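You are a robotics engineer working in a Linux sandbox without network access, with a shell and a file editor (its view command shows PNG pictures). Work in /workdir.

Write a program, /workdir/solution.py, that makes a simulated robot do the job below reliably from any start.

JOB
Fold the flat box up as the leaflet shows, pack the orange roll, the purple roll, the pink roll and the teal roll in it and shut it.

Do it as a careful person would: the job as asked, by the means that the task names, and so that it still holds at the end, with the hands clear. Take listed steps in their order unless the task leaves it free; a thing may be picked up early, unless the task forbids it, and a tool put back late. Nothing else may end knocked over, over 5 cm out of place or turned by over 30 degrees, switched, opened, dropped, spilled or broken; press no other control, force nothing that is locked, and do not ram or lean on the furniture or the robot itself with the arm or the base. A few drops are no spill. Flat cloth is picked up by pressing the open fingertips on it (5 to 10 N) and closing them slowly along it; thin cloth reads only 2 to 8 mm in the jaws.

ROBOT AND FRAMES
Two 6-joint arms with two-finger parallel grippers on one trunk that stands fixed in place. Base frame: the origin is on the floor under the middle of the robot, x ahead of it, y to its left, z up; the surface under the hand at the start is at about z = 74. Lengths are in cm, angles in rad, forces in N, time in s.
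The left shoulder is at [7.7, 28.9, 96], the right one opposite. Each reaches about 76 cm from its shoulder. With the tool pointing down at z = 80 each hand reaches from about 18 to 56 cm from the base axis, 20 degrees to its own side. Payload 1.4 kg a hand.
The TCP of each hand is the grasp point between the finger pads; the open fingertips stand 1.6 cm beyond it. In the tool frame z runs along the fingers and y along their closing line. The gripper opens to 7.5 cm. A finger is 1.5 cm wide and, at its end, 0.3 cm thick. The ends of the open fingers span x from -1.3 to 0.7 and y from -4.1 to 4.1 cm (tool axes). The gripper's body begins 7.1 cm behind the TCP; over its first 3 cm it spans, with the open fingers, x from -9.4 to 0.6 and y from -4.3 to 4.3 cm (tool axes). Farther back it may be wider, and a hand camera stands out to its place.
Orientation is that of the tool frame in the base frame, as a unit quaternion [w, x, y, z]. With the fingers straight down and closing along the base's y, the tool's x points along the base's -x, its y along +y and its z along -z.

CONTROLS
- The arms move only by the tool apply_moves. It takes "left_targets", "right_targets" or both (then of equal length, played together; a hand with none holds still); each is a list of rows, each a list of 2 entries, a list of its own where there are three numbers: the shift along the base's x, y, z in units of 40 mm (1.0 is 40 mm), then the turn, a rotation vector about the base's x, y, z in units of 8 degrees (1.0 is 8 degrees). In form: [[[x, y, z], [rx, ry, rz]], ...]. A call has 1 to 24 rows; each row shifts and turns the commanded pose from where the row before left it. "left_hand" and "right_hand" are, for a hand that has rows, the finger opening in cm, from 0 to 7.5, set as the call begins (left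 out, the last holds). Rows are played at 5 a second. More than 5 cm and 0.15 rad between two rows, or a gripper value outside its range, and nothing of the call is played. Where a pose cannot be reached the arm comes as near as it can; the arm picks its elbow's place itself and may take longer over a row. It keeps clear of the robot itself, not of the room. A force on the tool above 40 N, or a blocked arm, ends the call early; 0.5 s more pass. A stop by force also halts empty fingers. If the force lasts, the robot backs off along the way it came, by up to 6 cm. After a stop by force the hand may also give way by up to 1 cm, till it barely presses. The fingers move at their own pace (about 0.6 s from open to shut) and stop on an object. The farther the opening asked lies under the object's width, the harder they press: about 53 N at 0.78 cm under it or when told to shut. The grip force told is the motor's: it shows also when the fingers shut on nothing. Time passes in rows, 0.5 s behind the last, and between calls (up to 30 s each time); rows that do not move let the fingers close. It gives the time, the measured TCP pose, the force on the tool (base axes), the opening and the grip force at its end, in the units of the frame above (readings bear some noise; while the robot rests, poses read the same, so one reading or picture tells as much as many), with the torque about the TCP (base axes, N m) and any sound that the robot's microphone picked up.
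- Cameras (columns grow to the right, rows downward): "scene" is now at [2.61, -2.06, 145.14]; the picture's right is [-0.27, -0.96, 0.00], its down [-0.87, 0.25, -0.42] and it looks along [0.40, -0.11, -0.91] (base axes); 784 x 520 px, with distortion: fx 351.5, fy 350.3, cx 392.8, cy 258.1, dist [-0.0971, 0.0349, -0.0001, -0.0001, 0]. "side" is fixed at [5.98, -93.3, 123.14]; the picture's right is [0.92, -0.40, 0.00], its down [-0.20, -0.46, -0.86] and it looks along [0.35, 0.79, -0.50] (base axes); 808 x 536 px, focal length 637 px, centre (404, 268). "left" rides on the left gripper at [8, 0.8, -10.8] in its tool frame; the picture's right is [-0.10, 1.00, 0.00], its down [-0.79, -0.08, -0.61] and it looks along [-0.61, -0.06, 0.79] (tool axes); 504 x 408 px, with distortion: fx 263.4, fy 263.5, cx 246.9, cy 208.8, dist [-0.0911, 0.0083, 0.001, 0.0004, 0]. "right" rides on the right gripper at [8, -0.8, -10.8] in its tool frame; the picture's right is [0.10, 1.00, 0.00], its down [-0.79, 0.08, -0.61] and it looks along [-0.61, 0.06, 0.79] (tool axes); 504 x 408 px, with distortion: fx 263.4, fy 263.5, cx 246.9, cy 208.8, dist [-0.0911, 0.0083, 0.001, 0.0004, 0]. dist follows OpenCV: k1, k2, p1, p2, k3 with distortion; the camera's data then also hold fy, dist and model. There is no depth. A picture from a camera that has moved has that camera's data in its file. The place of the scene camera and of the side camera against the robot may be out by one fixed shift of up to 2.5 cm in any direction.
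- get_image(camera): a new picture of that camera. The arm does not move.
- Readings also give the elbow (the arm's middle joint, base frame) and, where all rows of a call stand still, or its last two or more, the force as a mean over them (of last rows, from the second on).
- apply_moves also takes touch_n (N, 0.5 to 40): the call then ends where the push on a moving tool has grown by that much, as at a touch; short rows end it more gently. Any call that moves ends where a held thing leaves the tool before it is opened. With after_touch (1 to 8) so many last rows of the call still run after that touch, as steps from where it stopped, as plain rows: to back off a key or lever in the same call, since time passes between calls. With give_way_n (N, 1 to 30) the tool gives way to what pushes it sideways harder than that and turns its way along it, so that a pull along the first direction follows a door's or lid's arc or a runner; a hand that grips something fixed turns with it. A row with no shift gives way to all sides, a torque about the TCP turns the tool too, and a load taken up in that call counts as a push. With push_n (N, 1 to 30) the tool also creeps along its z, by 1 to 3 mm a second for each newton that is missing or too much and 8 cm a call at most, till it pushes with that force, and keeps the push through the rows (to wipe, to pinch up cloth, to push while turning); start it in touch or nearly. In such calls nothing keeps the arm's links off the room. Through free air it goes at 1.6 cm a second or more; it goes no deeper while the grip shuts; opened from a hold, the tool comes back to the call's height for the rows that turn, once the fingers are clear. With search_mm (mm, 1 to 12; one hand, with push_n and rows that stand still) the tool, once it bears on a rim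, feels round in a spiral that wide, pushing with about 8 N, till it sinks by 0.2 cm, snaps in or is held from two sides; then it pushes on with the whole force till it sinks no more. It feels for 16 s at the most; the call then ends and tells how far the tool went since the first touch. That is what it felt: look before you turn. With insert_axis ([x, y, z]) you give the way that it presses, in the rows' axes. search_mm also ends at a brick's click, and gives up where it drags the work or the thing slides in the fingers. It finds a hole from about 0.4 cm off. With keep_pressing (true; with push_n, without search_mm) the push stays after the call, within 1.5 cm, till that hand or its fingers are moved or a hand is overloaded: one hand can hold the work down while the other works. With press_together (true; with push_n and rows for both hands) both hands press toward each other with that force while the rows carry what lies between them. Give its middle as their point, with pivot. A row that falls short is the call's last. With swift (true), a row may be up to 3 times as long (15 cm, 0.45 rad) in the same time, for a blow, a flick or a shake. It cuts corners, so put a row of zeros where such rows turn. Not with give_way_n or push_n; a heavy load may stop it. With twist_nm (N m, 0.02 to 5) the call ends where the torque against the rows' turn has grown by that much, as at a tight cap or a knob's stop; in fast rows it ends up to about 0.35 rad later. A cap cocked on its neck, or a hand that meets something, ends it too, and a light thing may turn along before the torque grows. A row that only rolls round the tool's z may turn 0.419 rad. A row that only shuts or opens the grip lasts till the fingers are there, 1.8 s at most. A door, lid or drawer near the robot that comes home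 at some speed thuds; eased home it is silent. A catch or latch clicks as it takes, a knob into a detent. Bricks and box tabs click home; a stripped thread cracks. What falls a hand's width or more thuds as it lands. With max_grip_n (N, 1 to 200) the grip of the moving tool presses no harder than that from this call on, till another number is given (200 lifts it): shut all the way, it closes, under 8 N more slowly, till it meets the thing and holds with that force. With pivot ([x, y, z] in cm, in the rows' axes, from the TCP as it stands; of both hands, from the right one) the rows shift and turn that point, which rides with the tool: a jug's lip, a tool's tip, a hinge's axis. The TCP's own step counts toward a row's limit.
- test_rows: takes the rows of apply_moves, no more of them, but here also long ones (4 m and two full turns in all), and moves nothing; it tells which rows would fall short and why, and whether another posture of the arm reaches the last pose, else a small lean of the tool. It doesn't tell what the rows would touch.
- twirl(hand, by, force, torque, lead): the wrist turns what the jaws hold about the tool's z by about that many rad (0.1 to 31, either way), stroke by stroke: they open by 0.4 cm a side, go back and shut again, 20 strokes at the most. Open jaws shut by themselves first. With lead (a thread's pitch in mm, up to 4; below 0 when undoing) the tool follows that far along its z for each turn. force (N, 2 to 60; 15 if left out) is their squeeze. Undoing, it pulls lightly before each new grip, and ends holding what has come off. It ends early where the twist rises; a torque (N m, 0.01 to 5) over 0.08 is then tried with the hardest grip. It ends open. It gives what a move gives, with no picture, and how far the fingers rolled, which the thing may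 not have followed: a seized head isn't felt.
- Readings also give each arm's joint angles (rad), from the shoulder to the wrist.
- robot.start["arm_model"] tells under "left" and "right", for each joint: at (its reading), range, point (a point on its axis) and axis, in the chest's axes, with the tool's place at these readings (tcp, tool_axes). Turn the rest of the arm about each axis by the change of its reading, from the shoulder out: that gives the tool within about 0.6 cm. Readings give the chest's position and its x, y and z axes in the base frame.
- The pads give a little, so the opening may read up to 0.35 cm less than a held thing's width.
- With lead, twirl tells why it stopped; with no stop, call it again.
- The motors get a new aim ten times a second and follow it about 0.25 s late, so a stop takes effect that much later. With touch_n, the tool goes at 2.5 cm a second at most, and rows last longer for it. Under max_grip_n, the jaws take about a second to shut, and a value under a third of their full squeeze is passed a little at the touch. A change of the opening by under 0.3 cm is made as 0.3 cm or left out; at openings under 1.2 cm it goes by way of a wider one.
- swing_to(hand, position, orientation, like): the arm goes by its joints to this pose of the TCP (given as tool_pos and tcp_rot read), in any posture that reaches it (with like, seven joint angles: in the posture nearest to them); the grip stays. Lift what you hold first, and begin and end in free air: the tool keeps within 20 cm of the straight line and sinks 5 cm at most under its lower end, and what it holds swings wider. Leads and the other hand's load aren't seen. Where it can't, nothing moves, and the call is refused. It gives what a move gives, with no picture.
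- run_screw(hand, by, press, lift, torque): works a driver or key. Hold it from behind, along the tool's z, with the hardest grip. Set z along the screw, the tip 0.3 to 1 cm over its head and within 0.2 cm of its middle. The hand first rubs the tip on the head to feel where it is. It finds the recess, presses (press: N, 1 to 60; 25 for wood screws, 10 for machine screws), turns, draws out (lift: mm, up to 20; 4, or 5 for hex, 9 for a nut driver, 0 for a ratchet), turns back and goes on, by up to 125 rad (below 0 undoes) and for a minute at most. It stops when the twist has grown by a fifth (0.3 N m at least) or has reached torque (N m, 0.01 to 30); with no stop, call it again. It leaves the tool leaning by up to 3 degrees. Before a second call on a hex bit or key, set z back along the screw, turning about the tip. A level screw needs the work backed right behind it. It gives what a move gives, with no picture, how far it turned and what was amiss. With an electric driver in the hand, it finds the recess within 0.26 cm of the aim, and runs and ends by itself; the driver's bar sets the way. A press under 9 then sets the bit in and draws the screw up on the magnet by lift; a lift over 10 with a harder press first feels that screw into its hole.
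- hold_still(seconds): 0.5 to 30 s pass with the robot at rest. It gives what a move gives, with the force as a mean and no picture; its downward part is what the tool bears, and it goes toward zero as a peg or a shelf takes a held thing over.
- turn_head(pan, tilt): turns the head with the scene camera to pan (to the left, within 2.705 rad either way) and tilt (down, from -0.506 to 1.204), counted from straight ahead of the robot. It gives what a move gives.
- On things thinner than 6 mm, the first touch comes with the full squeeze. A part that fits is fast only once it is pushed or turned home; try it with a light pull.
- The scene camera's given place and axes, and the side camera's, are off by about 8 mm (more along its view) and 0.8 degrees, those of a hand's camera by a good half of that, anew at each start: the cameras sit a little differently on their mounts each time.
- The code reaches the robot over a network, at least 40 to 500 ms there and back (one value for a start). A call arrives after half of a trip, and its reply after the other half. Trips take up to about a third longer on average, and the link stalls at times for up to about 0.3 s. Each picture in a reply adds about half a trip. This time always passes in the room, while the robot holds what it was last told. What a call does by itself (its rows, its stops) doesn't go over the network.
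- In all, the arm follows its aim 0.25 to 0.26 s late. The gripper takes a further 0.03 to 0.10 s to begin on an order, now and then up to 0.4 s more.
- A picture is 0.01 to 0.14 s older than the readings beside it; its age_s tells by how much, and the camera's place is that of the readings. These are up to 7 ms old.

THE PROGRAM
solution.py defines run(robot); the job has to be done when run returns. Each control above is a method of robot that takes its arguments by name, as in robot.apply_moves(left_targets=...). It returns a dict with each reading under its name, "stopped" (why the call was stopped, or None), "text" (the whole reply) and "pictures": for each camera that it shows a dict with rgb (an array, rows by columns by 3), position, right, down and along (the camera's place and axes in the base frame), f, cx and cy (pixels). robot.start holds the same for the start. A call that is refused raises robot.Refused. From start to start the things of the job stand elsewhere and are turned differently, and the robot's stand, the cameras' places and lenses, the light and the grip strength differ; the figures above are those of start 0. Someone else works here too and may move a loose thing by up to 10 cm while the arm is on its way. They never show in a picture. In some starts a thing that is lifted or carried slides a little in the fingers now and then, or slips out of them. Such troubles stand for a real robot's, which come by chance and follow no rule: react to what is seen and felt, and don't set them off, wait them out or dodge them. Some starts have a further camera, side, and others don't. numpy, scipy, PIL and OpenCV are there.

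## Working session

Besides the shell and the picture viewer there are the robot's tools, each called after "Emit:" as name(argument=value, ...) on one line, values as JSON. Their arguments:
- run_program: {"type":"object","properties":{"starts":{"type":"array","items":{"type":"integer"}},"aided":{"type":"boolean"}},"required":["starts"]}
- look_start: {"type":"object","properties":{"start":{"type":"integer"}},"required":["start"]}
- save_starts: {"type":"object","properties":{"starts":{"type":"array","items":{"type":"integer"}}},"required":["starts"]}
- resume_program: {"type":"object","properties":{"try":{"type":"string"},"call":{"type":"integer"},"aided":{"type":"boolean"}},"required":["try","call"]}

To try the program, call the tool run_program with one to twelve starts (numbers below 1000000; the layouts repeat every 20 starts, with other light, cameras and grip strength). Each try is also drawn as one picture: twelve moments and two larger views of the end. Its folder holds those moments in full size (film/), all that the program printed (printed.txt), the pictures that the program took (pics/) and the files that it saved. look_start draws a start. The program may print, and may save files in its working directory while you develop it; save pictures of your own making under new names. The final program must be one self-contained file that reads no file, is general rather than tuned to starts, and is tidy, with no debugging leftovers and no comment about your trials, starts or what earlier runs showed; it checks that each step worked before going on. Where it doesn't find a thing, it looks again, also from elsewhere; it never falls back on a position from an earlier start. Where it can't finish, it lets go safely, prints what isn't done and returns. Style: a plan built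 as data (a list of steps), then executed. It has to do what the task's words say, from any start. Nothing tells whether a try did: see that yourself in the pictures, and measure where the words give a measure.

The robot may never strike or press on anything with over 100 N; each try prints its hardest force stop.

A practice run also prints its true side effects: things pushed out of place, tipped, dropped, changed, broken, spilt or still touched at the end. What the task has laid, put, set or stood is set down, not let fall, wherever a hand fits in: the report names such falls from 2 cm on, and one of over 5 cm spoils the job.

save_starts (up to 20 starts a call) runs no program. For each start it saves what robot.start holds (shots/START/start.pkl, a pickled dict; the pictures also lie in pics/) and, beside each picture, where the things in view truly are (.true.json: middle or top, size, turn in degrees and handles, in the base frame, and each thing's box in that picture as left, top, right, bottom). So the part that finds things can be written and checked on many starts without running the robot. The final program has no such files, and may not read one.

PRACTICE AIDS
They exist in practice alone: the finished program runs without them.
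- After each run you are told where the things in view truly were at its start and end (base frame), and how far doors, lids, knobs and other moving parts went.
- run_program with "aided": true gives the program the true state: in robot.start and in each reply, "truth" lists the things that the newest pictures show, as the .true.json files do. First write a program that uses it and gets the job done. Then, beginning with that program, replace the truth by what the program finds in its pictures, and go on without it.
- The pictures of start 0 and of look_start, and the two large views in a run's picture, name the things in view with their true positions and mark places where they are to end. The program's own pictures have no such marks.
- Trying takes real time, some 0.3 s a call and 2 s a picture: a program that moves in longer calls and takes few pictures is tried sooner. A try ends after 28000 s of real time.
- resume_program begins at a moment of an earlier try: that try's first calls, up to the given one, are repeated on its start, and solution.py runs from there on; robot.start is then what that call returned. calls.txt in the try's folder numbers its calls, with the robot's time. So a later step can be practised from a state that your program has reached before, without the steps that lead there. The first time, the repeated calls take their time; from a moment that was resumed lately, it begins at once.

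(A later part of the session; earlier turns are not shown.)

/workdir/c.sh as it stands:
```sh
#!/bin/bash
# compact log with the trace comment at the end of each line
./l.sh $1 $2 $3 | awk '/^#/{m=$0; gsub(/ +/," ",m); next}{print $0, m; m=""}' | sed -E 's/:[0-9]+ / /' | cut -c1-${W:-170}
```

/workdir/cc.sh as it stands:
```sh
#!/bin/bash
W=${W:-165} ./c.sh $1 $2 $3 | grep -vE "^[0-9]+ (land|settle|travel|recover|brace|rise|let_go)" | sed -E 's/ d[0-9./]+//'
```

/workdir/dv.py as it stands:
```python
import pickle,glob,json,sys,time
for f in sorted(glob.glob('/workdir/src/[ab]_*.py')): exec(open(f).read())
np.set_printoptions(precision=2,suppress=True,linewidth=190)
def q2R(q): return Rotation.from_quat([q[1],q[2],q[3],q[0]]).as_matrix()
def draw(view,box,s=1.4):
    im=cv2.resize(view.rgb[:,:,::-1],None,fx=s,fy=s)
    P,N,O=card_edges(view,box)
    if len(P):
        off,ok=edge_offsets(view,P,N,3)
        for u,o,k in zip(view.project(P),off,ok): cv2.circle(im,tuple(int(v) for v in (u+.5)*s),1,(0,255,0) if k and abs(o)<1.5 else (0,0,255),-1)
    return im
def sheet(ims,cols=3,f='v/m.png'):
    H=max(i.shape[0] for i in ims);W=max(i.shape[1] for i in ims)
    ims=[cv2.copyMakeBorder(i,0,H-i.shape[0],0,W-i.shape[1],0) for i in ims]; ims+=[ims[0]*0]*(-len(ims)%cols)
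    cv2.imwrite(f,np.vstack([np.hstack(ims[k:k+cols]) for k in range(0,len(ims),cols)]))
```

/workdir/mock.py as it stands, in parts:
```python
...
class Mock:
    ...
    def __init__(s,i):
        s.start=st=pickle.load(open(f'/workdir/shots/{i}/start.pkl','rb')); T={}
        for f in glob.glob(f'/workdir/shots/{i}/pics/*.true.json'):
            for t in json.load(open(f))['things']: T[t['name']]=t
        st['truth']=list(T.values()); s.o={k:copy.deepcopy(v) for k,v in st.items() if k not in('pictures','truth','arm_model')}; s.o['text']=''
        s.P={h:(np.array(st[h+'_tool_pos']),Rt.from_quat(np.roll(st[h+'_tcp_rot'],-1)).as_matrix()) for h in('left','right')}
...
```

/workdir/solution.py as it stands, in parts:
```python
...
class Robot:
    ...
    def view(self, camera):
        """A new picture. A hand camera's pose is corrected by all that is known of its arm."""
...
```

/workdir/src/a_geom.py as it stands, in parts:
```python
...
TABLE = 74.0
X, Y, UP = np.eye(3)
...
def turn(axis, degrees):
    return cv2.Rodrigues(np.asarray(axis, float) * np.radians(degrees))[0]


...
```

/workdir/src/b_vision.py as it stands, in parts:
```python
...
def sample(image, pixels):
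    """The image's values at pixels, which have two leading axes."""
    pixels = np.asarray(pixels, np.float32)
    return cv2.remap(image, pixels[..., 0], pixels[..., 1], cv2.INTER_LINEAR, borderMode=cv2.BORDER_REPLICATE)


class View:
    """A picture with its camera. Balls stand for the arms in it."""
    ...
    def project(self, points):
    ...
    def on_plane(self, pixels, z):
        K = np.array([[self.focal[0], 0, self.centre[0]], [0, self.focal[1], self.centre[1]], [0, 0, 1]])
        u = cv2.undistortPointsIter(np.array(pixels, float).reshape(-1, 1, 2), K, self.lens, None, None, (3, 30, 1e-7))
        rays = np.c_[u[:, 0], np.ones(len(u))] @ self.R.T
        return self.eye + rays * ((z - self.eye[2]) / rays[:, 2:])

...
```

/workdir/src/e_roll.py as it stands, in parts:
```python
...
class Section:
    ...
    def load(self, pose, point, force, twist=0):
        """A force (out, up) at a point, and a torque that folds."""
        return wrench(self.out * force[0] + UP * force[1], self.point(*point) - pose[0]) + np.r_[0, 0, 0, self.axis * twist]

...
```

Emit:
resume_program(try="089_start18", call=767, aided=true)

```text
start 18: the program ran to its end; ended at 1408 s after 104 calls; force stops 0; side effects: none; picture: runs/092_start18/film.png
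truly, at the start (base frame, cm): flat box middle [39.5, -10.4, 74.1], turned 173.0 degrees; orange roll middle [35.6, 22.7, 75.5], turned -141.0 degrees; flat box inside top [39.4, -10.5, 74.3], turned 173.0 degrees; purple roll middle [35.4, 14.1, 75.5], turned -106.0 degrees; pink roll middle [44.2, 22.6, 75.5], turned -71.0 degrees; teal roll middle [44.0, 14.0, 75.5], turned -36.0 degrees; flat box right side middle [29.4, -9.2, 74.1], turned to 0.0 degrees (shut 90.0, open 0.0); flat box right front ear middle [30.7, 1.5, 74.1], turned to 0.0 degrees (shut 90.0, open 0.0); label roll tray middle [39.8, 18.4, 74.6], turned -91.0 degrees; flat box right back ear middle [28.2, -19.7, 74.1], turned to 0.0 degrees (shut 90.0, open 0.0); flat box front wall middle [40.7, 0.2, 74.1], turned to -0.0 degrees (shut 90.0, open 0.0); flat box wall top middle [40.9, 2.5, 74.1], turned to 0.0 degrees (shut 90.0, open 0.0); flat box back wall middle [38.2, -20.9, 74.1], turned to -0.0 degrees (shut 90.0, open 0.0); flat box inner wall middle [41.2, 4.7, 74.1], turned to 0.0 degrees (shut 90.0, open 0.0); flat box right lid wing middle [27.9, -30.2, 74.1], turned to 0.0 degrees (shut 90.0, open 0.0); flat box left side middle [49.5, -11.5, 74.1], turned to 0.0 degrees (shut 90.0, open 0.0)
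truly, at the end (base frame, cm): flat box middle [40.5, -11.9, 74.1], turned 168.0 degrees; orange roll middle [35.6, 22.7, 75.5], turned -141.0 degrees; flat box inside top [40.5, -12.1, 74.3], turned 168.0 degrees; purple roll middle [35.4, 14.1, 75.5], turned -106.0 degrees; pink roll middle [44.2, 22.6, 75.5], turned -71.0 degrees; teal roll middle [44.0, 14.0, 75.5], turned -36.0 degrees; label roll tray middle [39.8, 18.4, 74.6], turned -91.0 degrees; door lever middle [8.9, 67.2, 102.1], turned to -0.0 degrees (shut 0.0, open 40.0); flat box right lid wing middle [31.7, -17.0, 84.7], turned to 95.3 degrees (shut 90.0, open 0.0); flat box lid middle [38.8, -20.0, 85.0], turned to 56.0 degrees (shut 90.0, open 0.0); flat box lid flap middle [39.5, -16.6, 94.0], turned to 12.1 degrees (shut 90.0, open 0.0)
truly, parts that move: flat box right side turns from 90 (shut) to 0 (open) degrees: 0 at the start, 0 to 89 on the way, 89 at the end; flat box right front ear turns from 90 (shut) to 0 (open) degrees: 0 at the start, 0 to 89.5 on the way, 89.5 at the end; flat box right back ear turns from 90 (shut) to 0 (open) degrees: 0 at the start, 0 to 90.8 on the way, 87.8 at the end; flat box front wall turns from 90 (shut) to 0 (open) degrees: -0 at the start, -0 to 89.2 on the way, 89.2 at the end; flat box wall top turns from 90 (shut) to 0 (open) degrees: 0 at the start, 0 to 90.9 on the way, 90.8 at the end; flat box back wall turns from 90 (shut) to 0 (open) degrees: -0 at the start, -0 to 90.7 on the way, 53.5 at the end; flat box inner wall turns from 90 (shut) to 0 (open) degrees: 0 at the start, 0 to 88.1 on the way, 88.1 at the end; flat box right lid wing turns from 90 (shut) to 0 (open) degrees: 0 at the start, 0 to 96.1 on the way, 95.3 at the end
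back right 0 20 -1 63 1.1
brace left [0.  1.  0.3] [ 0.7 -0.3 -0.7]
back fs89/91 ns89/89 ffe90/90 nfe90/90 fbe87/86 nbe89/89 fw89/89 wt91/91 iw88/88 bw21/25 lid-0/6 fwg93/92 nwg96/94 flap48/58 slid [-0.8 -0.7 -2.4]
== back: call 806
shut (0, 1)
brace left [0.  8.3 4.2] [ 0.1 -0.7 -0.7]
== ajar: call 841
tuck 69 51
shut fs89/88 ns89/87 ffe90/90 nfe90/89 fbe89/88 nbe89/89 fw89/93 wt91/91 iw88/88 bw57/90 lid59/90 fwg93/87 nwg95/96 flap12/88 slid [ 1.3  3.  -4.1]
== shut: call 867
end fs89/89 ns89/89 ffe90/90 nfe90/90 fbe87/89 nbe88/89 fw89/89 wt91/91 iw88/88 bw54/57 lid56/59 fwg93/93 nwg95/95 flap12/12 slid [ 1.3  3.  -4.1]
== end: call 871
```

```bash
cd /workdir; W=200 ./cc.sh 820 868 092; ls runs/092*/*.png; cat mont.py
```

```text
822 shut_lid R7 e-0.2,-2.4,2.8 r-4,0,-3 F1,-9,20 T-78,-20,2 o7.4g0 |  
823 shut_lid R2 e-0.3,-2.5,2.1 r-5,1,-2 F0,-9,10 T-50,-8,-10 o7.4g0 |  
824 shut_lid R7 e-0.1,-0.5,-0.7 r-2,0,0 F3,-4,-2 T-5,0,6 o7.4g0 |  
825 shut_lid R7 e-0.2,-0.5,-0.7 r-2,0,0 F2,-3,-1 T-5,-3,6 o7.4g0 | lid2 
826 shut_lid R7 e-0.2,-0.6,-0.6 r-2,0,0 F2,-3,0 T-3,-6,7 o7.4g0 | lid5 
827 shut_lid R7 e-0.3,-0.6,-0.6 r-2,0,0 F2,-3,0 T-3,-8,6 o7.4g0 | lid8 
828 shut_lid R7 e-0.2,-0.6,-0.6 r-2,0,0 F4,-4,0 T2,1,11 o7.4g0 | lid9 
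829 shut_lid R6 e-0.3,-0.1,-0.3 r-1,0,-1 F3,-3,1 T-5,3,3 o7.4g0 |  B38.7,-16.5,-11.0 
830 shut_lid R4 e-0.2,0.1,-0.2 r0,0,0 F4,-2,0 T7,0,0 o7.4g0 | bw75 
831 shut_lid R4 e-0.3,0.1,-0.2 r0,0,0 F2,-2,0 T6,3,5 o7.4g0 | bw81 
832 shut_lid R4 e-0.4,0.1,-0.2 r0,1,0 F0,-1,2 T7,3,3 o7.4g0 | fbe89 bw85 
833 shut_lid R4 e-0.5,0.2,0.0 r-1,1,0 F0,-1,3 T9,-2,6 o7.4g0 | fbe90 nbe90 bw91 
834 shut_lid R4 e-0.6,0.1,-0.1 r0,1,-1 F-1,-1,4 T13,2,4 o7.4g0 | lid25 
835 shut_lid R4 e-0.5,0.1,-0.4 r-1,1,0 F-1,-2,3 T15,5,-5 o7.4g0 | lid38 
836 shut_lid R4 e-0.5,0.2,-0.6 r-1,1,0 F-1,0,4 T6,4,-5 o7.4g0 | lid25 B39.0,-14.7,-11.0 
837 shut_lid R2 e-0.6,0.0,-0.5 r-1,1,0 F-1,-3,3 T15,-3,2 o7.4g0 | lid27 
838 shut_lid R2 e-0.6,-0.1,-0.4 r-1,1,0 F0,-2,6 T14,0,2 o7.4g0 | lid34 
839 shut_lid R4 e-0.3,-1.5,-1.2 r-4,0,0 F3,-5,0 T17,-4,3 o7.4g0 | lid59 
840 shut_lid R4 e-0.3,-0.9,-1.2 r-4,0,0 F3,-5,0 T4,0,2 o7.4g0 | lid63 B39.0,-14.7,-10.0 
841 shut_lid R3 e-0.3,-0.7,-1.1 r-3,0,0 F3,-3,1 T13,3,0 o7.4g0 |  
842 tuck_flap L4 e-1.5,2.3,-2.7 r6,5,2 F0,3,-3 T17,0,-1 o0.0g9 | lid68 B39.0,-15.5,-10.0 
843 tuck_flap L6 e0.5,-0.1,0.0 r1,-1,1 F4,-2,-3 T0,-3,6 o0.0g9 | lid70 B38.9,-15.8,-10.0 
847 tuck_flap L5 e0.1,-0.1,0.3 r0,0,0 F-1,2,1 T-1,4,-3 o7.4g0 | lid68 # tuck 69 51
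850 both L4 e-0.1,0.0,0.3 r0,1,0 F-5,4,0 T1,4,-3 o7.4g0 R4 e-0.4,-0.5,-0.9 r-3,0,0 F0,-3,1 T-4,-4,2 o7.4g0 | lid67 flap52 # 69 51 2
851 both L4 e0.0,-0.4,0.6 r0,0,0 F-4,5,0 T6,0,-6 o7.4g0 R4 e-0.4,-0.3,-0.8 r-2,0,0 F1,-4,1 T4,5,5 o7.4g0 | lid65 flap76 B39.0,-15.4,-10.0 # 69 64 3.5
852 both L4 e0.1,-0.9,0.7 r-1,0,0 F-4,5,1 T10,10,-2 o7.4g0 R4 e-0.4,0.3,-0.5 r-1,0,0 F2,-3,0 T-1,-2,-1 o7.4g0 | flap93 # 69 77 5.0
853 both L4 e0.0,-1.4,0.9 r-2,-1,-1 F-5,7,1 T5,11,0 o7.4g0 R4 e-0.5,0.9,-0.2 r1,1,0 F1,-4,1 T4,-5,-1 o7.4g0 | flap111 # 69 89 6.5
854 both L4 e0.1,-1.0,1.0 r-2,0,-1 F-5,9,1 T-7,2,-9 o7.4g0 R4 e-0.5,1.0,-0.1 r2,1,0 F0,-7,1 T5,-4,-5 o7.4g0 | fbe89 bw85 lid70 B39.1,-15.7,-11.0 # 69 102 8
855 both L4 e0.9,-1.1,1.1 r-2,-2,0 F5,5,-2 T0,8,-5 o7.4g0 R4 e-0.5,1.1,0.0 r2,1,0 F-1,-7,3 T30,-9,-1 o7.4g0 | nbe89 bw84 lid74 # 72 102 8
856 both L4 e0.8,-0.8,0.4 r-1,-2,0 F4,4,-2 T3,-4,-1 o7.4g0 R4 e-0.5,1.2,0.0 r3,1,0 F0,-8,5 T35,-15,3 o7.4g0 | bw86 flap110 # 75 102 8
857 both L4 e0.9,-0.5,-0.1 r0,-2,0 F4,5,-3 T-1,-22,3 o7.4g0 R4 e-0.5,1.4,0.1 r3,1,0 F0,-8,5 T38,-13,5 o7.4g0 | bw89 B39.1,-15.6,-10.0 # 78 102 8
858 both L4 e0.9,-0.3,-0.2 r0,-2,0 F5,4,-4 T3,-18,-4 o7.4g0 R4 e-0.6,1.4,0.4 r3,2,0 F-2,-8,9 T47,-16,4 o7.4g0 | fbe90 nbe90 bw91 lid72 # 82 102 8
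859 both L4 e0.7,-0.2,-0.3 r0,-1,0 F2,6,-6 T-9,-25,-13 o7.4g0 R4 e-0.7,1.2,0.9 r4,2,0 F-3,-11,15 T69,-26,5 o7.3g0 |  # 85 102 8
860 both L4 e0.6,-0.7,-0.3 r0,-1,0 F7,-2,-4 T6,13,24 o7.4g0 R4 e-0.8,1.5,0.7 r3,2,0 F-2,-3,11 T47,-4,4 o7.4g1 | lid74 flap109 # 85 90 3
861 both L4 e0.5,0.1,0.1 r0,-1,1 F3,-1,-2 T1,-1,3 o7.4g0 R4 e-0.6,0.6,-0.5 r0,2,0 F-2,0,6 T32,-8,4 o7.4g1 | bw87 lid89 flap40 B39.0,-16.0,-9.0 # 85 90 0
862 both L4 e0.5,-0.2,0.1 r0,-1,0 F4,-2,-2 T4,-2,4 o7.4g0 R4 e-0.7,0.5,0.1 r1,2,0 F-3,0,10 T49,-14,3 o7.4g1 | lid90 flap29 # 91 90 0
863 both L4 e0.5,-0.2,0.0 r0,-1,0 F4,-2,-3 T4,-9,6 o7.4g0 R4 e-0.6,0.6,-0.1 r1,2,0 F-3,0,14 T70,-14,8 o7.4g2 | lid92 flap2 # 91 90 0
864 both L4 e0.5,-0.2,0.1 r0,-1,0 F4,-2,-2 T2,-8,6 o7.4g0 R4 e-0.3,0.6,0.1 r1,1,0 F-1,0,21 T96,-19,-3 o7.4g2 | flap-3 # 91 90 0
866 tuck_flap R5 e-0.5,0.5,-0.2 r1,2,0 F0,-1,4 T26,-11,1 o7.4g1 | flap0 
runs/092_start18/film.png
runs/092_start18/fit_820.png
runs/092_start18/fit_846.png
import cv2,numpy as np,glob,sys
# usage: mont.py glob [cols] [crop x0,y0,x1,y1|-] [scale] [idx list]
fs=sorted(glob.glob(sys.argv[1])); cols=int(sys.argv[2]) if len(sys.argv)>2 else 4
if len(sys.argv)>5: fs=eval('fs'+sys.argv[5]) if sys.argv[5][0]=='[' else [fs[int(i)] for i in sys.argv[5].split(',')]
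ims=[]
for f in fs:
    im=cv2.imread(f)
    if len(sys.argv)>3 and sys.argv[3]!='-':
        x0,y0,x1,y1=map(int,sys.argv[3].split(','));im=im[y0:y1,x0:x1]
    s=float(sys.argv[4]) if len(sys.argv)>4 else 1
    im=cv2.resize(im,None,fx=s,fy=s,interpolation=cv2.INTER_CUBIC if s>=1 else cv2.INTER_AREA)
    cv2.putText(im,f.split('/')[-1][:-4],(3,14),0,.5,(0,255,255),1);ims.append(im)
H=max(i.shape[0] for i in ims);W=max(i.shape[1] for i in ims)
ims=[cv2.copyMakeBorder(i,0,H-i.shape[0],0,W-i.shape[1],0) for i in ims]
ims+=[ims[0]*0]*(-len(ims)%cols)
cv2.imwrite('v/m.png',np.vstack([np.hstack(ims[k:k+cols]) for k in range(0,len(ims),cols)]))
```

```bash
cd /workdir; python3 mont.py 'runs/092*/fit_*.png' 2 - 0.9
```

```text
(no output)
```

View /workdir/v/m.png

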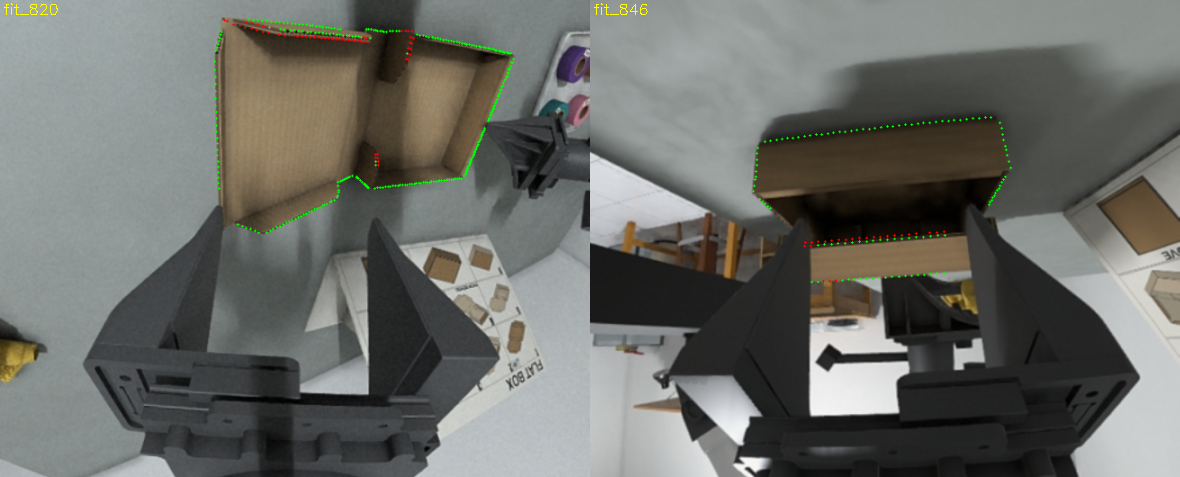

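```bash
cd /workdir; cat runs/080*/printed.txt | cut -c1-200; grep -E "lid[0-9]|flap[0-9]|bw[0-9]" runs/080*/log.txt | tail -22 | cut -c1-190
```

```text
twist back wall right far wing [  9.4 -21.    0. ] [-0.57  0.82  0.  ] -1 1.0 [12.5 87.5]
brace left [0.  1.  0.3] [ 0.5 -0.4 -0.7]
back fs89/89 ns89/89 ffe90/90 nfe90/90 fbe80/79 nbe80/80 fw89/89 wt91/91 iw88/88 bw24/45 fwg86/88 nwg96/92 flap108/94 slid [-0.7 -0.3 -3.4]
== back: call 895
shut (0, 30, 0)
brace left [0.  8.3 4.2] [ 0.  -0.5 -0.9]
== half: call 927
shut fs89/86 ns89/85 ffe90/89 nfe90/90 fbe86/80 nbe86/80 fw89/91 wt91/91 iw88/88 bw51/90 lid54/90 fwg87/87 nwg96/99 flap96/107 slid [-0.   0.3 -5.2]
== shut: call 943
898 travel:748 L24 e-0.1,0.4,-0.4 r1,0,0 F0,-2,1 T4,-4,-3 o0.0g41 | flap96
914 shut_lid:1424 R6 e-0.1,-0.5,-0.6 r-2,-1,-1 F3,-2,0 T-7,-5,1 o0.0g46 | lid6
915 shut_lid:1424 R6 e-0.1,-0.4,-0.6 r-2,-1,-1 F2,-3,0 T-4,-3,8 o0.0g45 | lid4
916 shut_lid:1424 R6 e-0.1,-0.5,-0.6 r-2,-1,-1 F4,-3,-1 T-7,-2,5 o0.0g45 | lid6
917 shut_lid:1424 R6 e-0.1,-0.5,-0.5 r-2,-1,-1 F3,-2,1 T-7,5,5 o0.0g46 | lid8
918 shut_lid:1424 R6 e-0.1,-0.4,-0.5 r-2,-1,-1 F3,-1,1 T-6,3,5 o0.0g46 | lid9
921 shut_lid:1424 R4 e-0.4,-0.4,-0.3 r-2,0,-1 F1,-2,2 T3,-1,4 o0.0g45 | lid17
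922 shut_lid:1424 R4 e-0.4,-0.3,-0.2 r-2,0,0 F0,-1,3 T3,6,4 o0.0g45 | lid26
923 shut_lid:1424 R2 e-0.5,-0.2,-0.1 r-1,0,-1 F0,-1,3 T1,1,2 o0.0g45 | lid28
924 shut_lid:1424 R3 e-0.5,-0.1,-0.1 r-1,0,-1 F-1,-1,2 T7,1,5 o0.0g45 | lid36
927 travel:748 L22 e0.3,0.4,0.3 r1,0,0 F2,0,2 T-2,-9,1 o7.4g0 | nbe90 bw91
928 shut_lid:1429 R6 e-0.5,-0.1,-0.1 r-1,0,-1 F0,-1,3 T5,1,2 o0.0g45 | lid44
929 shut_lid:1429 R6 e-0.5,-0.1,-0.1 r-1,0,-1 F0,0,3 T3,4,0 o0.0g45 | lid52
930 shut_lid:1429 R6 e-0.5,0.0,-0.2 r-1,0,-1 F0,-1,2 T7,3,1 o0.0g46 | lid60
931 shut_lid:1429 R6 e-0.5,0.0,-0.1 r-1,0,-1 F0,0,3 T2,4,3 o0.0g45 | lid68
932 shut_lid:1429 R6 e-0.5,0.1,-0.2 r-1,0,-1 F0,-1,2 T4,3,-1 o0.0g46 | lid76
933 shut_lid:1429 R6 e-0.5,0.1,-0.2 r-1,0,-1 F0,0,2 T1,3,4 o0.0g45 | lid84
935 shut_lid:1432 R3 e-0.6,-0.5,-1.2 r-2,0,-1 F0,0,2 T5,6,2 o0.0g45 | lid88 B36.2,-18.2,-8.0
936 shut_lid:1432 R3 e-0.8,-0.9,-2.0 r-4,0,-1 F0,0,4 T-1,5,3 o0.0g46 | lid92 B36.0,-18.5,-8.0
940 rise:685 R14 e0.1,-0.3,-0.5 r-2,-2,-1 F0,-1,-1 T-1,-6,1 o0.0g45 | lid54 B37.1,-16.9,-11.0
941 travel:748 R24 e6.9,5.9,-1.3 r6,1,11 F2,-1,2 T6,-1,-2 o7.4g0 d9/0.23/0.28 | fbe86 nbe86 bw51
# shut fs89/86 ns89/85 ffe90/89 nfe90/90 fbe86/80 nbe86/80 fw89/91 wt91/91 iw88/88 bw51/90 lid54/90 fwg87/87 nwg96/99 flap96/107 slid [-0.   0.3 -5.2]
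```

```bash
cd /workdir
python3 - <<'E'
import cv2,numpy as np,json,glob
ims=[]
for i in range(20):
    f=f'shots/{i}/pics/000_left.png'; im=cv2.imread(f); T=json.load(open(f[:-4]+'.true.json'))['things']
    r=[t for t in T if t['name'].endswith(' roll')]
    if i==0: print(T[0].keys(), [t for t in T if 'roll' in t['name']][:2])
    if len(r)>=3:
        k=[k for k in r[0] if 'box' in k or 'pix' in k][0]
        b=np.array([t[k] for t in r]); x0,y0=np.maximum(b[:,:2].min(0)-25,0).astype(int); x1,y1=(b[:,2:].max(0)+25).astype(int)
        c=im[y0:y1,x0:x1]; s=300/max(c.shape[:2]); c=cv2.resize(c,None,fx=s,fy=s,interpolation=cv2.INTER_CUBIC); c=cv2.copyMakeBorder(c,0,300-c.shape[0],0,300-c.shape[1],0); cv2.putText(c,str(i),(3,14),0,.5,(0,255,255),1); ims.append(c)
print(len(ims)); ims=ims[:12]; ims+=[ims[0]*0]*(-len(ims)%4)
cv2.imwrite('v/m.png',np.vstack([np.hstack(ims[k:k+4]) for k in range(0,len(ims),4)]))
E
```

```text
dict_keys(['name', 'centre', 'size', 'yaw', 'tilt', 'foot_top_z', 'box']) [{'name': 'orange roll', 'centre': [35.7, 11.8, 75.5], 'size': [5.4, 5.4, 2.2], 'yaw': -140.0, 'tilt': 0, 'foot_top_z': [74.4, 76.6], 'box': [238, 102, 286, 153]}, {'name': 'purple roll', 'centre': [35.7, 3.2, 75.5], 'size': [5.4, 5.4, 2.2], 'yaw': -105.0, 'tilt': 0, 'foot_top_z': [74.4, 76.6], 'box': [165, 114, 214, 164]}]
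20
```

View /workdir/v/m.png

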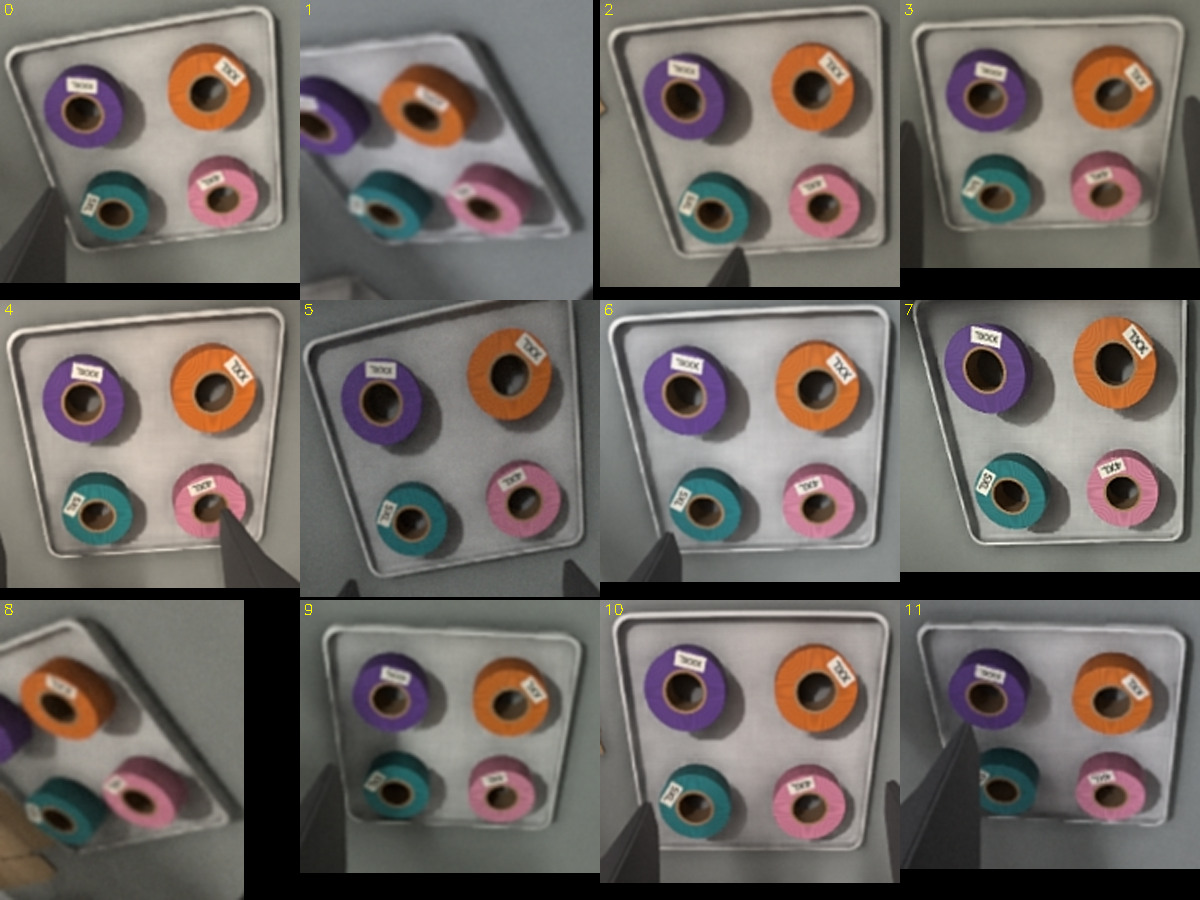

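```bash
cd /workdir; cat > t20.py <<'E'
from dv import *
ims=[]
for i in [0,2,3,7,9,11,14,15,16,17,18,19]:
    st=pickle.load(open(f'shots/{i}/start.pkl','rb')); v=View(st['pictures']['scene'])
    xs,ys=np.arange(90,5,-.4),np.arange(55,-90,-.4)
    P=np.stack([*np.meshgrid(xs,ys,indexing='ij'),np.full((len(xs),len(ys)),74.2)],-1)
    im=cv2.remap(v.rgb,*v.project(P).astype('f4').transpose(2,0,1),cv2.INTER_LINEAR)[:,:,::-1].copy()
    for x in range(20,90,20): cv2.putText(im,str(x),(0,int((90-x)/.4)+4),0,.35,(0,0,255))
    for y in range(-80,50,20): cv2.putText(im,str(y),(int((55-y)/.4)-8,208),0,.35,(0,0,255))
    cv2.putText(im,str(i),(3,14),0,.5,(0,255,255),1); ims.append(im)
sheet(ims,3)
for i in range(20):
    T={t['name']:t for f in glob.glob(f'shots/{i}/pics/*.true.json') for t in json.load(open(f))['things']}
    st=pickle.load(open(f'shots/{i}/start.pkl','rb'))
    print(i,T['flat box']['centre'][:2],(T['flat box']['yaw']+360)%360-180,T['label roll tray']['centre'][:2],T['label roll tray']['yaw'],st['head pan, tilt'],[n for n in T if 'box' not in n and 'roll' not in n], st['left_tool_pos'])
E
python3 t20.py
```

```text
0 [30.7, -24.7] 5.0 [40.0, 7.5] -90.0 [-0.278, 1.14] [] [31.96, 10.46, 95.06]Traceback (most recent call last):
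  File "/workdir/t20.py", line 15, in <module>
    print(i,T['flat box']['centre'][:2],(T['flat box']['yaw']+360)%360-180,T['label roll tray']['centre'][:2],T['label roll tray']['yaw'],st['head pan, tilt'],[n for n in T if 'box' not in n and 'roll' not in n], st['left_tool_pos'])
                                                                           ~^^^^^^^^^^^^^^^^^^^
KeyError: 'label roll tray'
```

View /workdir/v/m.png

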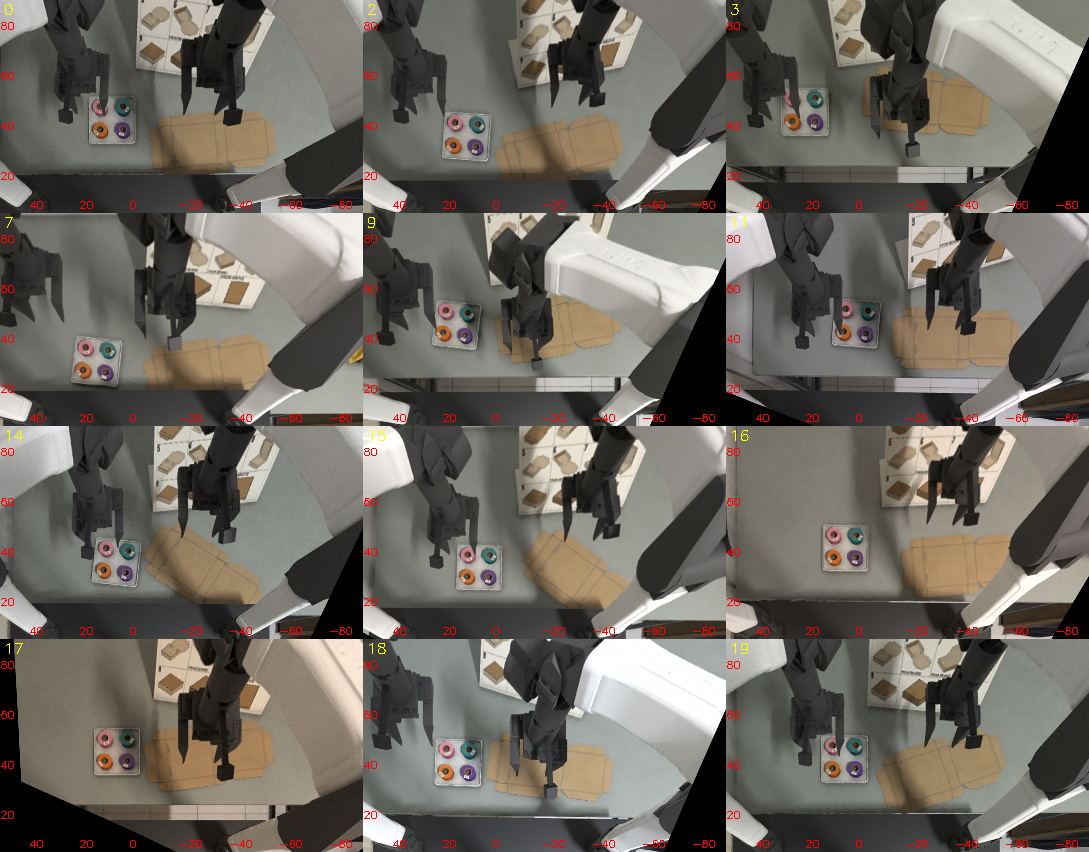

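```bash
cd /workdir; cat > t21.py <<'E'
from dv import *
S={}
for i in range(20):
    st=pickle.load(open(f'shots/{i}/start.pkl','rb'))
    for cam in ('scene','left','right'):
        v=View(st['pictures'][cam]); T=json.load(open(f'shots/{i}/pics/000_{cam}.true.json'))['things']
        rgb=cv2.GaussianBlur(v.rgb.astype('f4'),(0,0),.7)
        hsv=cv2.cvtColor(rgb/255,cv2.COLOR_RGB2HSV)
        grey=np.median(rgb[(hsv[...,1]<.3)&(hsv[...,2]>.25)]/rgb[(hsv[...,1]<.3)&(hsv[...,2]>.25)].mean(1,keepdims=True),0)
        S.setdefault('grey '+cam,[]).append(grey*100)
        hsv=cv2.cvtColor(rgb/grey.astype('f4')/255,cv2.COLOR_RGB2HSV)
        for t in T:
            x0,y0,x1,y1=t['box']; c=hsv[max(y0,0):y1,max(x0,0):x1].reshape(-1,3)
            if t['name'].endswith(' roll') or t['name']=='flat box lid':
                c=c[(c[:,1]>.25)&(c[:,2]>.15)]
                if len(c)>100:
                    h=np.median(c[:,0]); c=c[np.abs(c[:,0]-h)<15]
                    if len(c)>80: S.setdefault(t['name']+' '+cam,[]).append([h,*np.percentile(c[:,1],(15,50,95))*100,np.median(c[:,2])*100])
for k in sorted(S):
    a=np.array(S[k]); print(k,len(a),a.min(0).round(),np.median(a,0).round(),a.max(0).round())
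E
python3 t21.py
```

```text
Traceback (most recent call last):
  File "/workdir/t21.py", line 13, in <module>
    x0,y0,x1,y1=t['box']; c=hsv[max(y0,0):y1,max(x0,0):x1].reshape(-1,3)
                ~^^^^^^^
KeyError: 'box'
```

```bash
cd /workdir; sed -i "s/        for t in T:/        for t in [t for t in T if 'box' in t]:/" t21.py; python3 t21.py
```

```text
flat box lid right 1 [30. 34. 35. 37. 59.] [30. 34. 35. 37. 59.] [30. 34. 35. 37. 59.]
flat box lid scene 1 [33. 34. 35. 37. 60.] [33. 34. 35. 37. 60.] [33. 34. 35. 37. 60.]
grey left 20 [ 95. 100.  93.] [100. 102.  97.] [106. 103. 102.]
grey right 20 [ 97. 100.  94.] [100. 102.  98.] [104. 103. 102.]
grey scene 20 [95. 99. 90.] [101. 101.  98.] [109. 102. 104.]
orange roll left 20 [22. 41. 66. 76. 48.] [23. 44. 69. 78. 66.] [23. 47. 73. 81. 80.]
orange roll right 19 [21. 41. 66. 75. 36.] [23. 43. 70. 78. 57.] [23. 51. 74. 82. 71.]
orange roll scene 20 [23. 37. 63. 76. 50.] [24. 40. 65. 78. 62.] [24. 43. 69. 80. 78.]
pink roll left 20 [338.  30.  35.  39.  52.] [340.  32.  37.  40.  65.] [342.  33.  38.  41.  81.]
pink roll right 20 [338.  29.  35.  40.  50.] [340.  32.  37.  41.  64.] [342.  33.  39.  42.  75.]
pink roll scene 20 [341.  28.  34.  37.  52.] [342.  30.  35.  39.  66.] [344.  31.  37.  41.  84.]
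purple roll left 19 [266.  35.  40.  49.  21.] [268.  36.  48.  52.  45.] [271.  40.  50.  54.  55.]
purple roll right 20 [267.  34.  46.  50.  33.] [268.  39.  50.  54.  44.] [269.  42.  53.  57.  53.]
purple roll scene 20 [267.  33.  43.  49.  29.] [268.  35.  46.  52.  43.] [270.  36.  48.  53.  55.]
teal roll left 20 [182.  34.  46.  54.  26.] [185.  36.  54.  63.  38.] [186.  40.  59.  66.  48.]
teal roll right 19 [183.  32.  47.  56.  26.] [185.  36.  55.  64.  36.] [186.  41.  59.  68.  44.]
teal roll scene 20 [180.  30.  46.  56.  22.] [182.  34.  51.  61.  37.] [183.  36.  54.  63.  47.]
```

```bash
cd /workdir; cat > src/b_where.py <<'E'


# ---------------------------------------------------------------- finding the things on the table

ROLL_RADIUS, ROLL_HEIGHT, ROLL_FLOOR = 2.7, 2.2, TABLE + .3
TINTS = {"orange": (23, 9, .56), "purple": (268, 20, .28), "pink": (340, 16, .22), "teal": (184, 18, .3),
         "card": (31, 14, .24)}     # hue, its leeway and the least saturation


def colours(view):
    """Hue, saturation and brightness, with the colour cast taken out."""
    rgb = cv2.GaussianBlur(view.rgb.astype(np.float32), (0, 0), .7) / 255
    hsv = cv2.cvtColor(rgb, cv2.COLOR_RGB2HSV)
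    grey = np.r_[rgb[(hsv[..., 1] < .25) & (hsv[..., 2] > .25)], np.ones((1, 3), np.float32)]
    return cv2.cvtColor(rgb / np.median(grey / grey.mean(1, keepdims=True), 0), cv2.COLOR_RGB2HSV)


def tinted(hsv, name):
    hue, leeway, least = TINTS[name]
    return (np.abs((hsv[..., 0] - hue + 180) % 360 - 180) < leeway) & (hsv[..., 1] > least) & (hsv[..., 2] > .1)


def find_roll(view, colour, floor=ROLL_FLOOR):
    """The middle of a roll that lies flat at this height; None if it is not seen."""
    mask = tinted(colours(view), colour).astype(np.uint8)
    _, _, stats, middles = cv2.connectedComponentsWithStats(cv2.morphologyEx(mask, cv2.MORPH_CLOSE, np.ones((3, 3))))
    mask = cv2.GaussianBlur(mask.astype(np.float32), (0, 0), 1)
    ring = np.array([turn(UP, angle) @ X for angle in range(0, 360, 8)])
    best = .4, None
    for i in 1 + np.argsort(-stats[1:, 4])[:4]:
        middle = view.on_plane(middles[i], floor + 1.8)[0] - 1.8 * UP
        if stats[i, 4] < 40 or not 10 < middle[0] < 80 or abs(middle[1]) > 80:
            continue
        for step, count, band in ((.25, 10, .45), (.06, 5, .25)):
            rim = ROLL_RADIUS * ring + ROLL_HEIGHT * UP * (ring @ (view.eye - middle) < ROLL_RADIUS)[:, None]
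            shifts = np.stack(np.meshgrid(*[np.arange(-count, count + 1) * step] * 2, 0), -1).reshape(-1, 3)
            inside, outside = (sample(mask, view.project((middle + shifts)[:, None] + rim + k * band * ring)) for k in (-1, 1))
            scores = (inside - outside).mean(1)
            middle = middle + shifts[scores.argmax()]
        best = max(best, (scores.max(), middle[:2]), key=lambda pair: pair[0])
    return best[1]
E
cat > t22.py <<'E'
from dv import *
E={}
for i in range(20):
    st=pickle.load(open(f'shots/{i}/start.pkl','rb'))
    T={t['name']:t for f in glob.glob(f'shots/{i}/pics/*.true.json') for t in json.load(open(f))['things']}
    for cam in ('scene','left','right'):
        v=View(st['pictures'][cam]); d=[]
        for c in list(TINTS)[:4]:
            p=find_roll(v,c); d.append([np.nan]*2 if p is None else p-T[c+' roll']['centre'][:2])
        d=np.array(d); m=np.nanmedian(d,0) if np.isfinite(d).any() else d[0]
        E.setdefault(i,[]).append(f'{cam[0]} {m.round(1)} '+' '.join('-' if np.isnan(x) else f'{x:.1f}' for x in np.linalg.norm(d-m,axis=1)))
    print(i,*E[i],sep=' | ')
E
time python3 t22.py
```

```text
0 | s [1.8 2.7] 0.2 0.2 0.2 0.2 | l [0.5 0.2] 0.4 0.4 0.4 0.5 | r [-0.7 -0.5] 0.2 0.2 0.1 0.1
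1 | s [0.  1.4] 0.2 0.2 0.2 0.3 | l [-3.2  0.7] - - 0.0 - | r [-0.8  0.7] - 0.3 0.4 0.1
2 | s [-0.2 -1.3] 0.2 0.1 0.1 0.2 | l [ 0.8 -1. ] 0.2 0.2 0.1 0.3 | r [2.9 1. ] - 0.1 0.6 0.1
3 | s [-0.   0.9] 0.3 0.1 - 0.4 | l [ 1. -2.] 0.7 0.7 0.6 0.8 | r [2.1 2.5] 0.0 0.5 0.9 -
4 | s [ 2.3 -0.3] 0.1 0.0 0.1 0.2 | l [ 0.8 -0.1] 0.0 0.1 0.1 0.0 | r [-0.1 -0.6] 0.3 0.1 0.2 0.1
5 | s [-2.1  1. ] 0.0 0.1 0.1 0.0 | l [ 1.1 -0.6] 0.2 0.0 0.1 0.1 | r [ 0.2 -1.3] 0.2 0.2 0.4 0.2
6 | s [3.  0.7] 0.0 0.1 0.1 0.1 | l [ 0.  -1.5] 0.3 0.2 0.2 0.3 | r [-0.8  0.8] 0.2 0.2 0.1 0.2
7 | s [0.3 0.8] 0.2 0.3 0.1 0.1 | l [-0.2 -0.3] 0.1 0.2 0.1 0.1 | r [-0.1  1.8] 0.2 0.3 0.3 0.2
8 | s [ 1.4 -0.2] 0.1 0.1 0.0 0.1 | l [1.2 3.2] - - 0.0 - | r [1.2 2.3] 0.3 0.7 0.7 0.3
9 | s [-0.3 -2.2] 0.1 0.1 0.1 0.1 | l [-1.9  1.4] 0.3 0.2 0.6 - | r [-0.5 -0. ] 0.2 0.2 - -
10 | s [ 0.7 -0.1] 0.1 0.0 0.0 0.1 | l [ 1.6 -1.2] 0.6 0.8 0.8 0.8 | r [-1.9 -1.7] - 0.8 0.1 0.1
11 | s [ 0.6 -1.2] 0.2 0.1 0.2 0.2 | l [-0.1  1.4] 0.4 0.3 0.3 0.5 | r [1.5 3.9] 0.4 0.7 - 1.1
12 | s [-1.7 -0.1] 0.1 0.1 0.1 0.1 | l [ 1.6 -0.5] 0.4 0.3 0.4 0.5 | r [ 0.2 -0.2] - 0.1 0.3 0.0
13 | s [ 3.  -0.2] 0.2 0.0 0.1 0.1 | l [ 1.9 -0.6] 0.2 - 0.2 0.4 | r [ 0.2 -0.1] 0.1 0.1 0.4 -
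14 | s [ 0.2 -0.8] 0.1 0.0 0.0 0.1 | l [0.1 0.5] 0.2 0.2 0.1 0.2 | r [1.  1.4] 0.2 0.1 0.1 0.3
15 | s [-1.9  0.6] 0.1 0.1 0.1 0.1 | l [-0.8  3.2] 0.1 0.3 0.2 0.2 | r [2.3 3.5] 0.3 0.7 1.0 0.3
16 | s [ 1.  -0.1] 0.1 0.1 0.1 0.1 | l [ 5.  -0.2] 0.8 0.2 0.2 0.9 | r [-0.5  1.2] - 0.4 0.2 0.2
17 | s [-0.2  0.9] 0.2 0.1 0.1 0.3 | l [-0.2 -0.1] 0.0 0.4 0.8 - | r [-1.1 -0.1] - 0.3 0.3 -
18 | s [ 0.7 -1.3] 0.2 0.1 0.1 0.2 | l [ 1.2 -1.9] 0.5 0.2 0.2 0.5 | r [-1.  -1.8] - 0.0 - -
19 | s [ 1.7 -0.6] 0.2 0.2 0.3 0.2 | l [-0.7 -0.4] 0.2 0.1 0.1 0.1 | r [-0.2 -0.9] - 0.0 0.4 0.2
real	0m9.767s
user	0m8.679s
sys	0m1.339s
```

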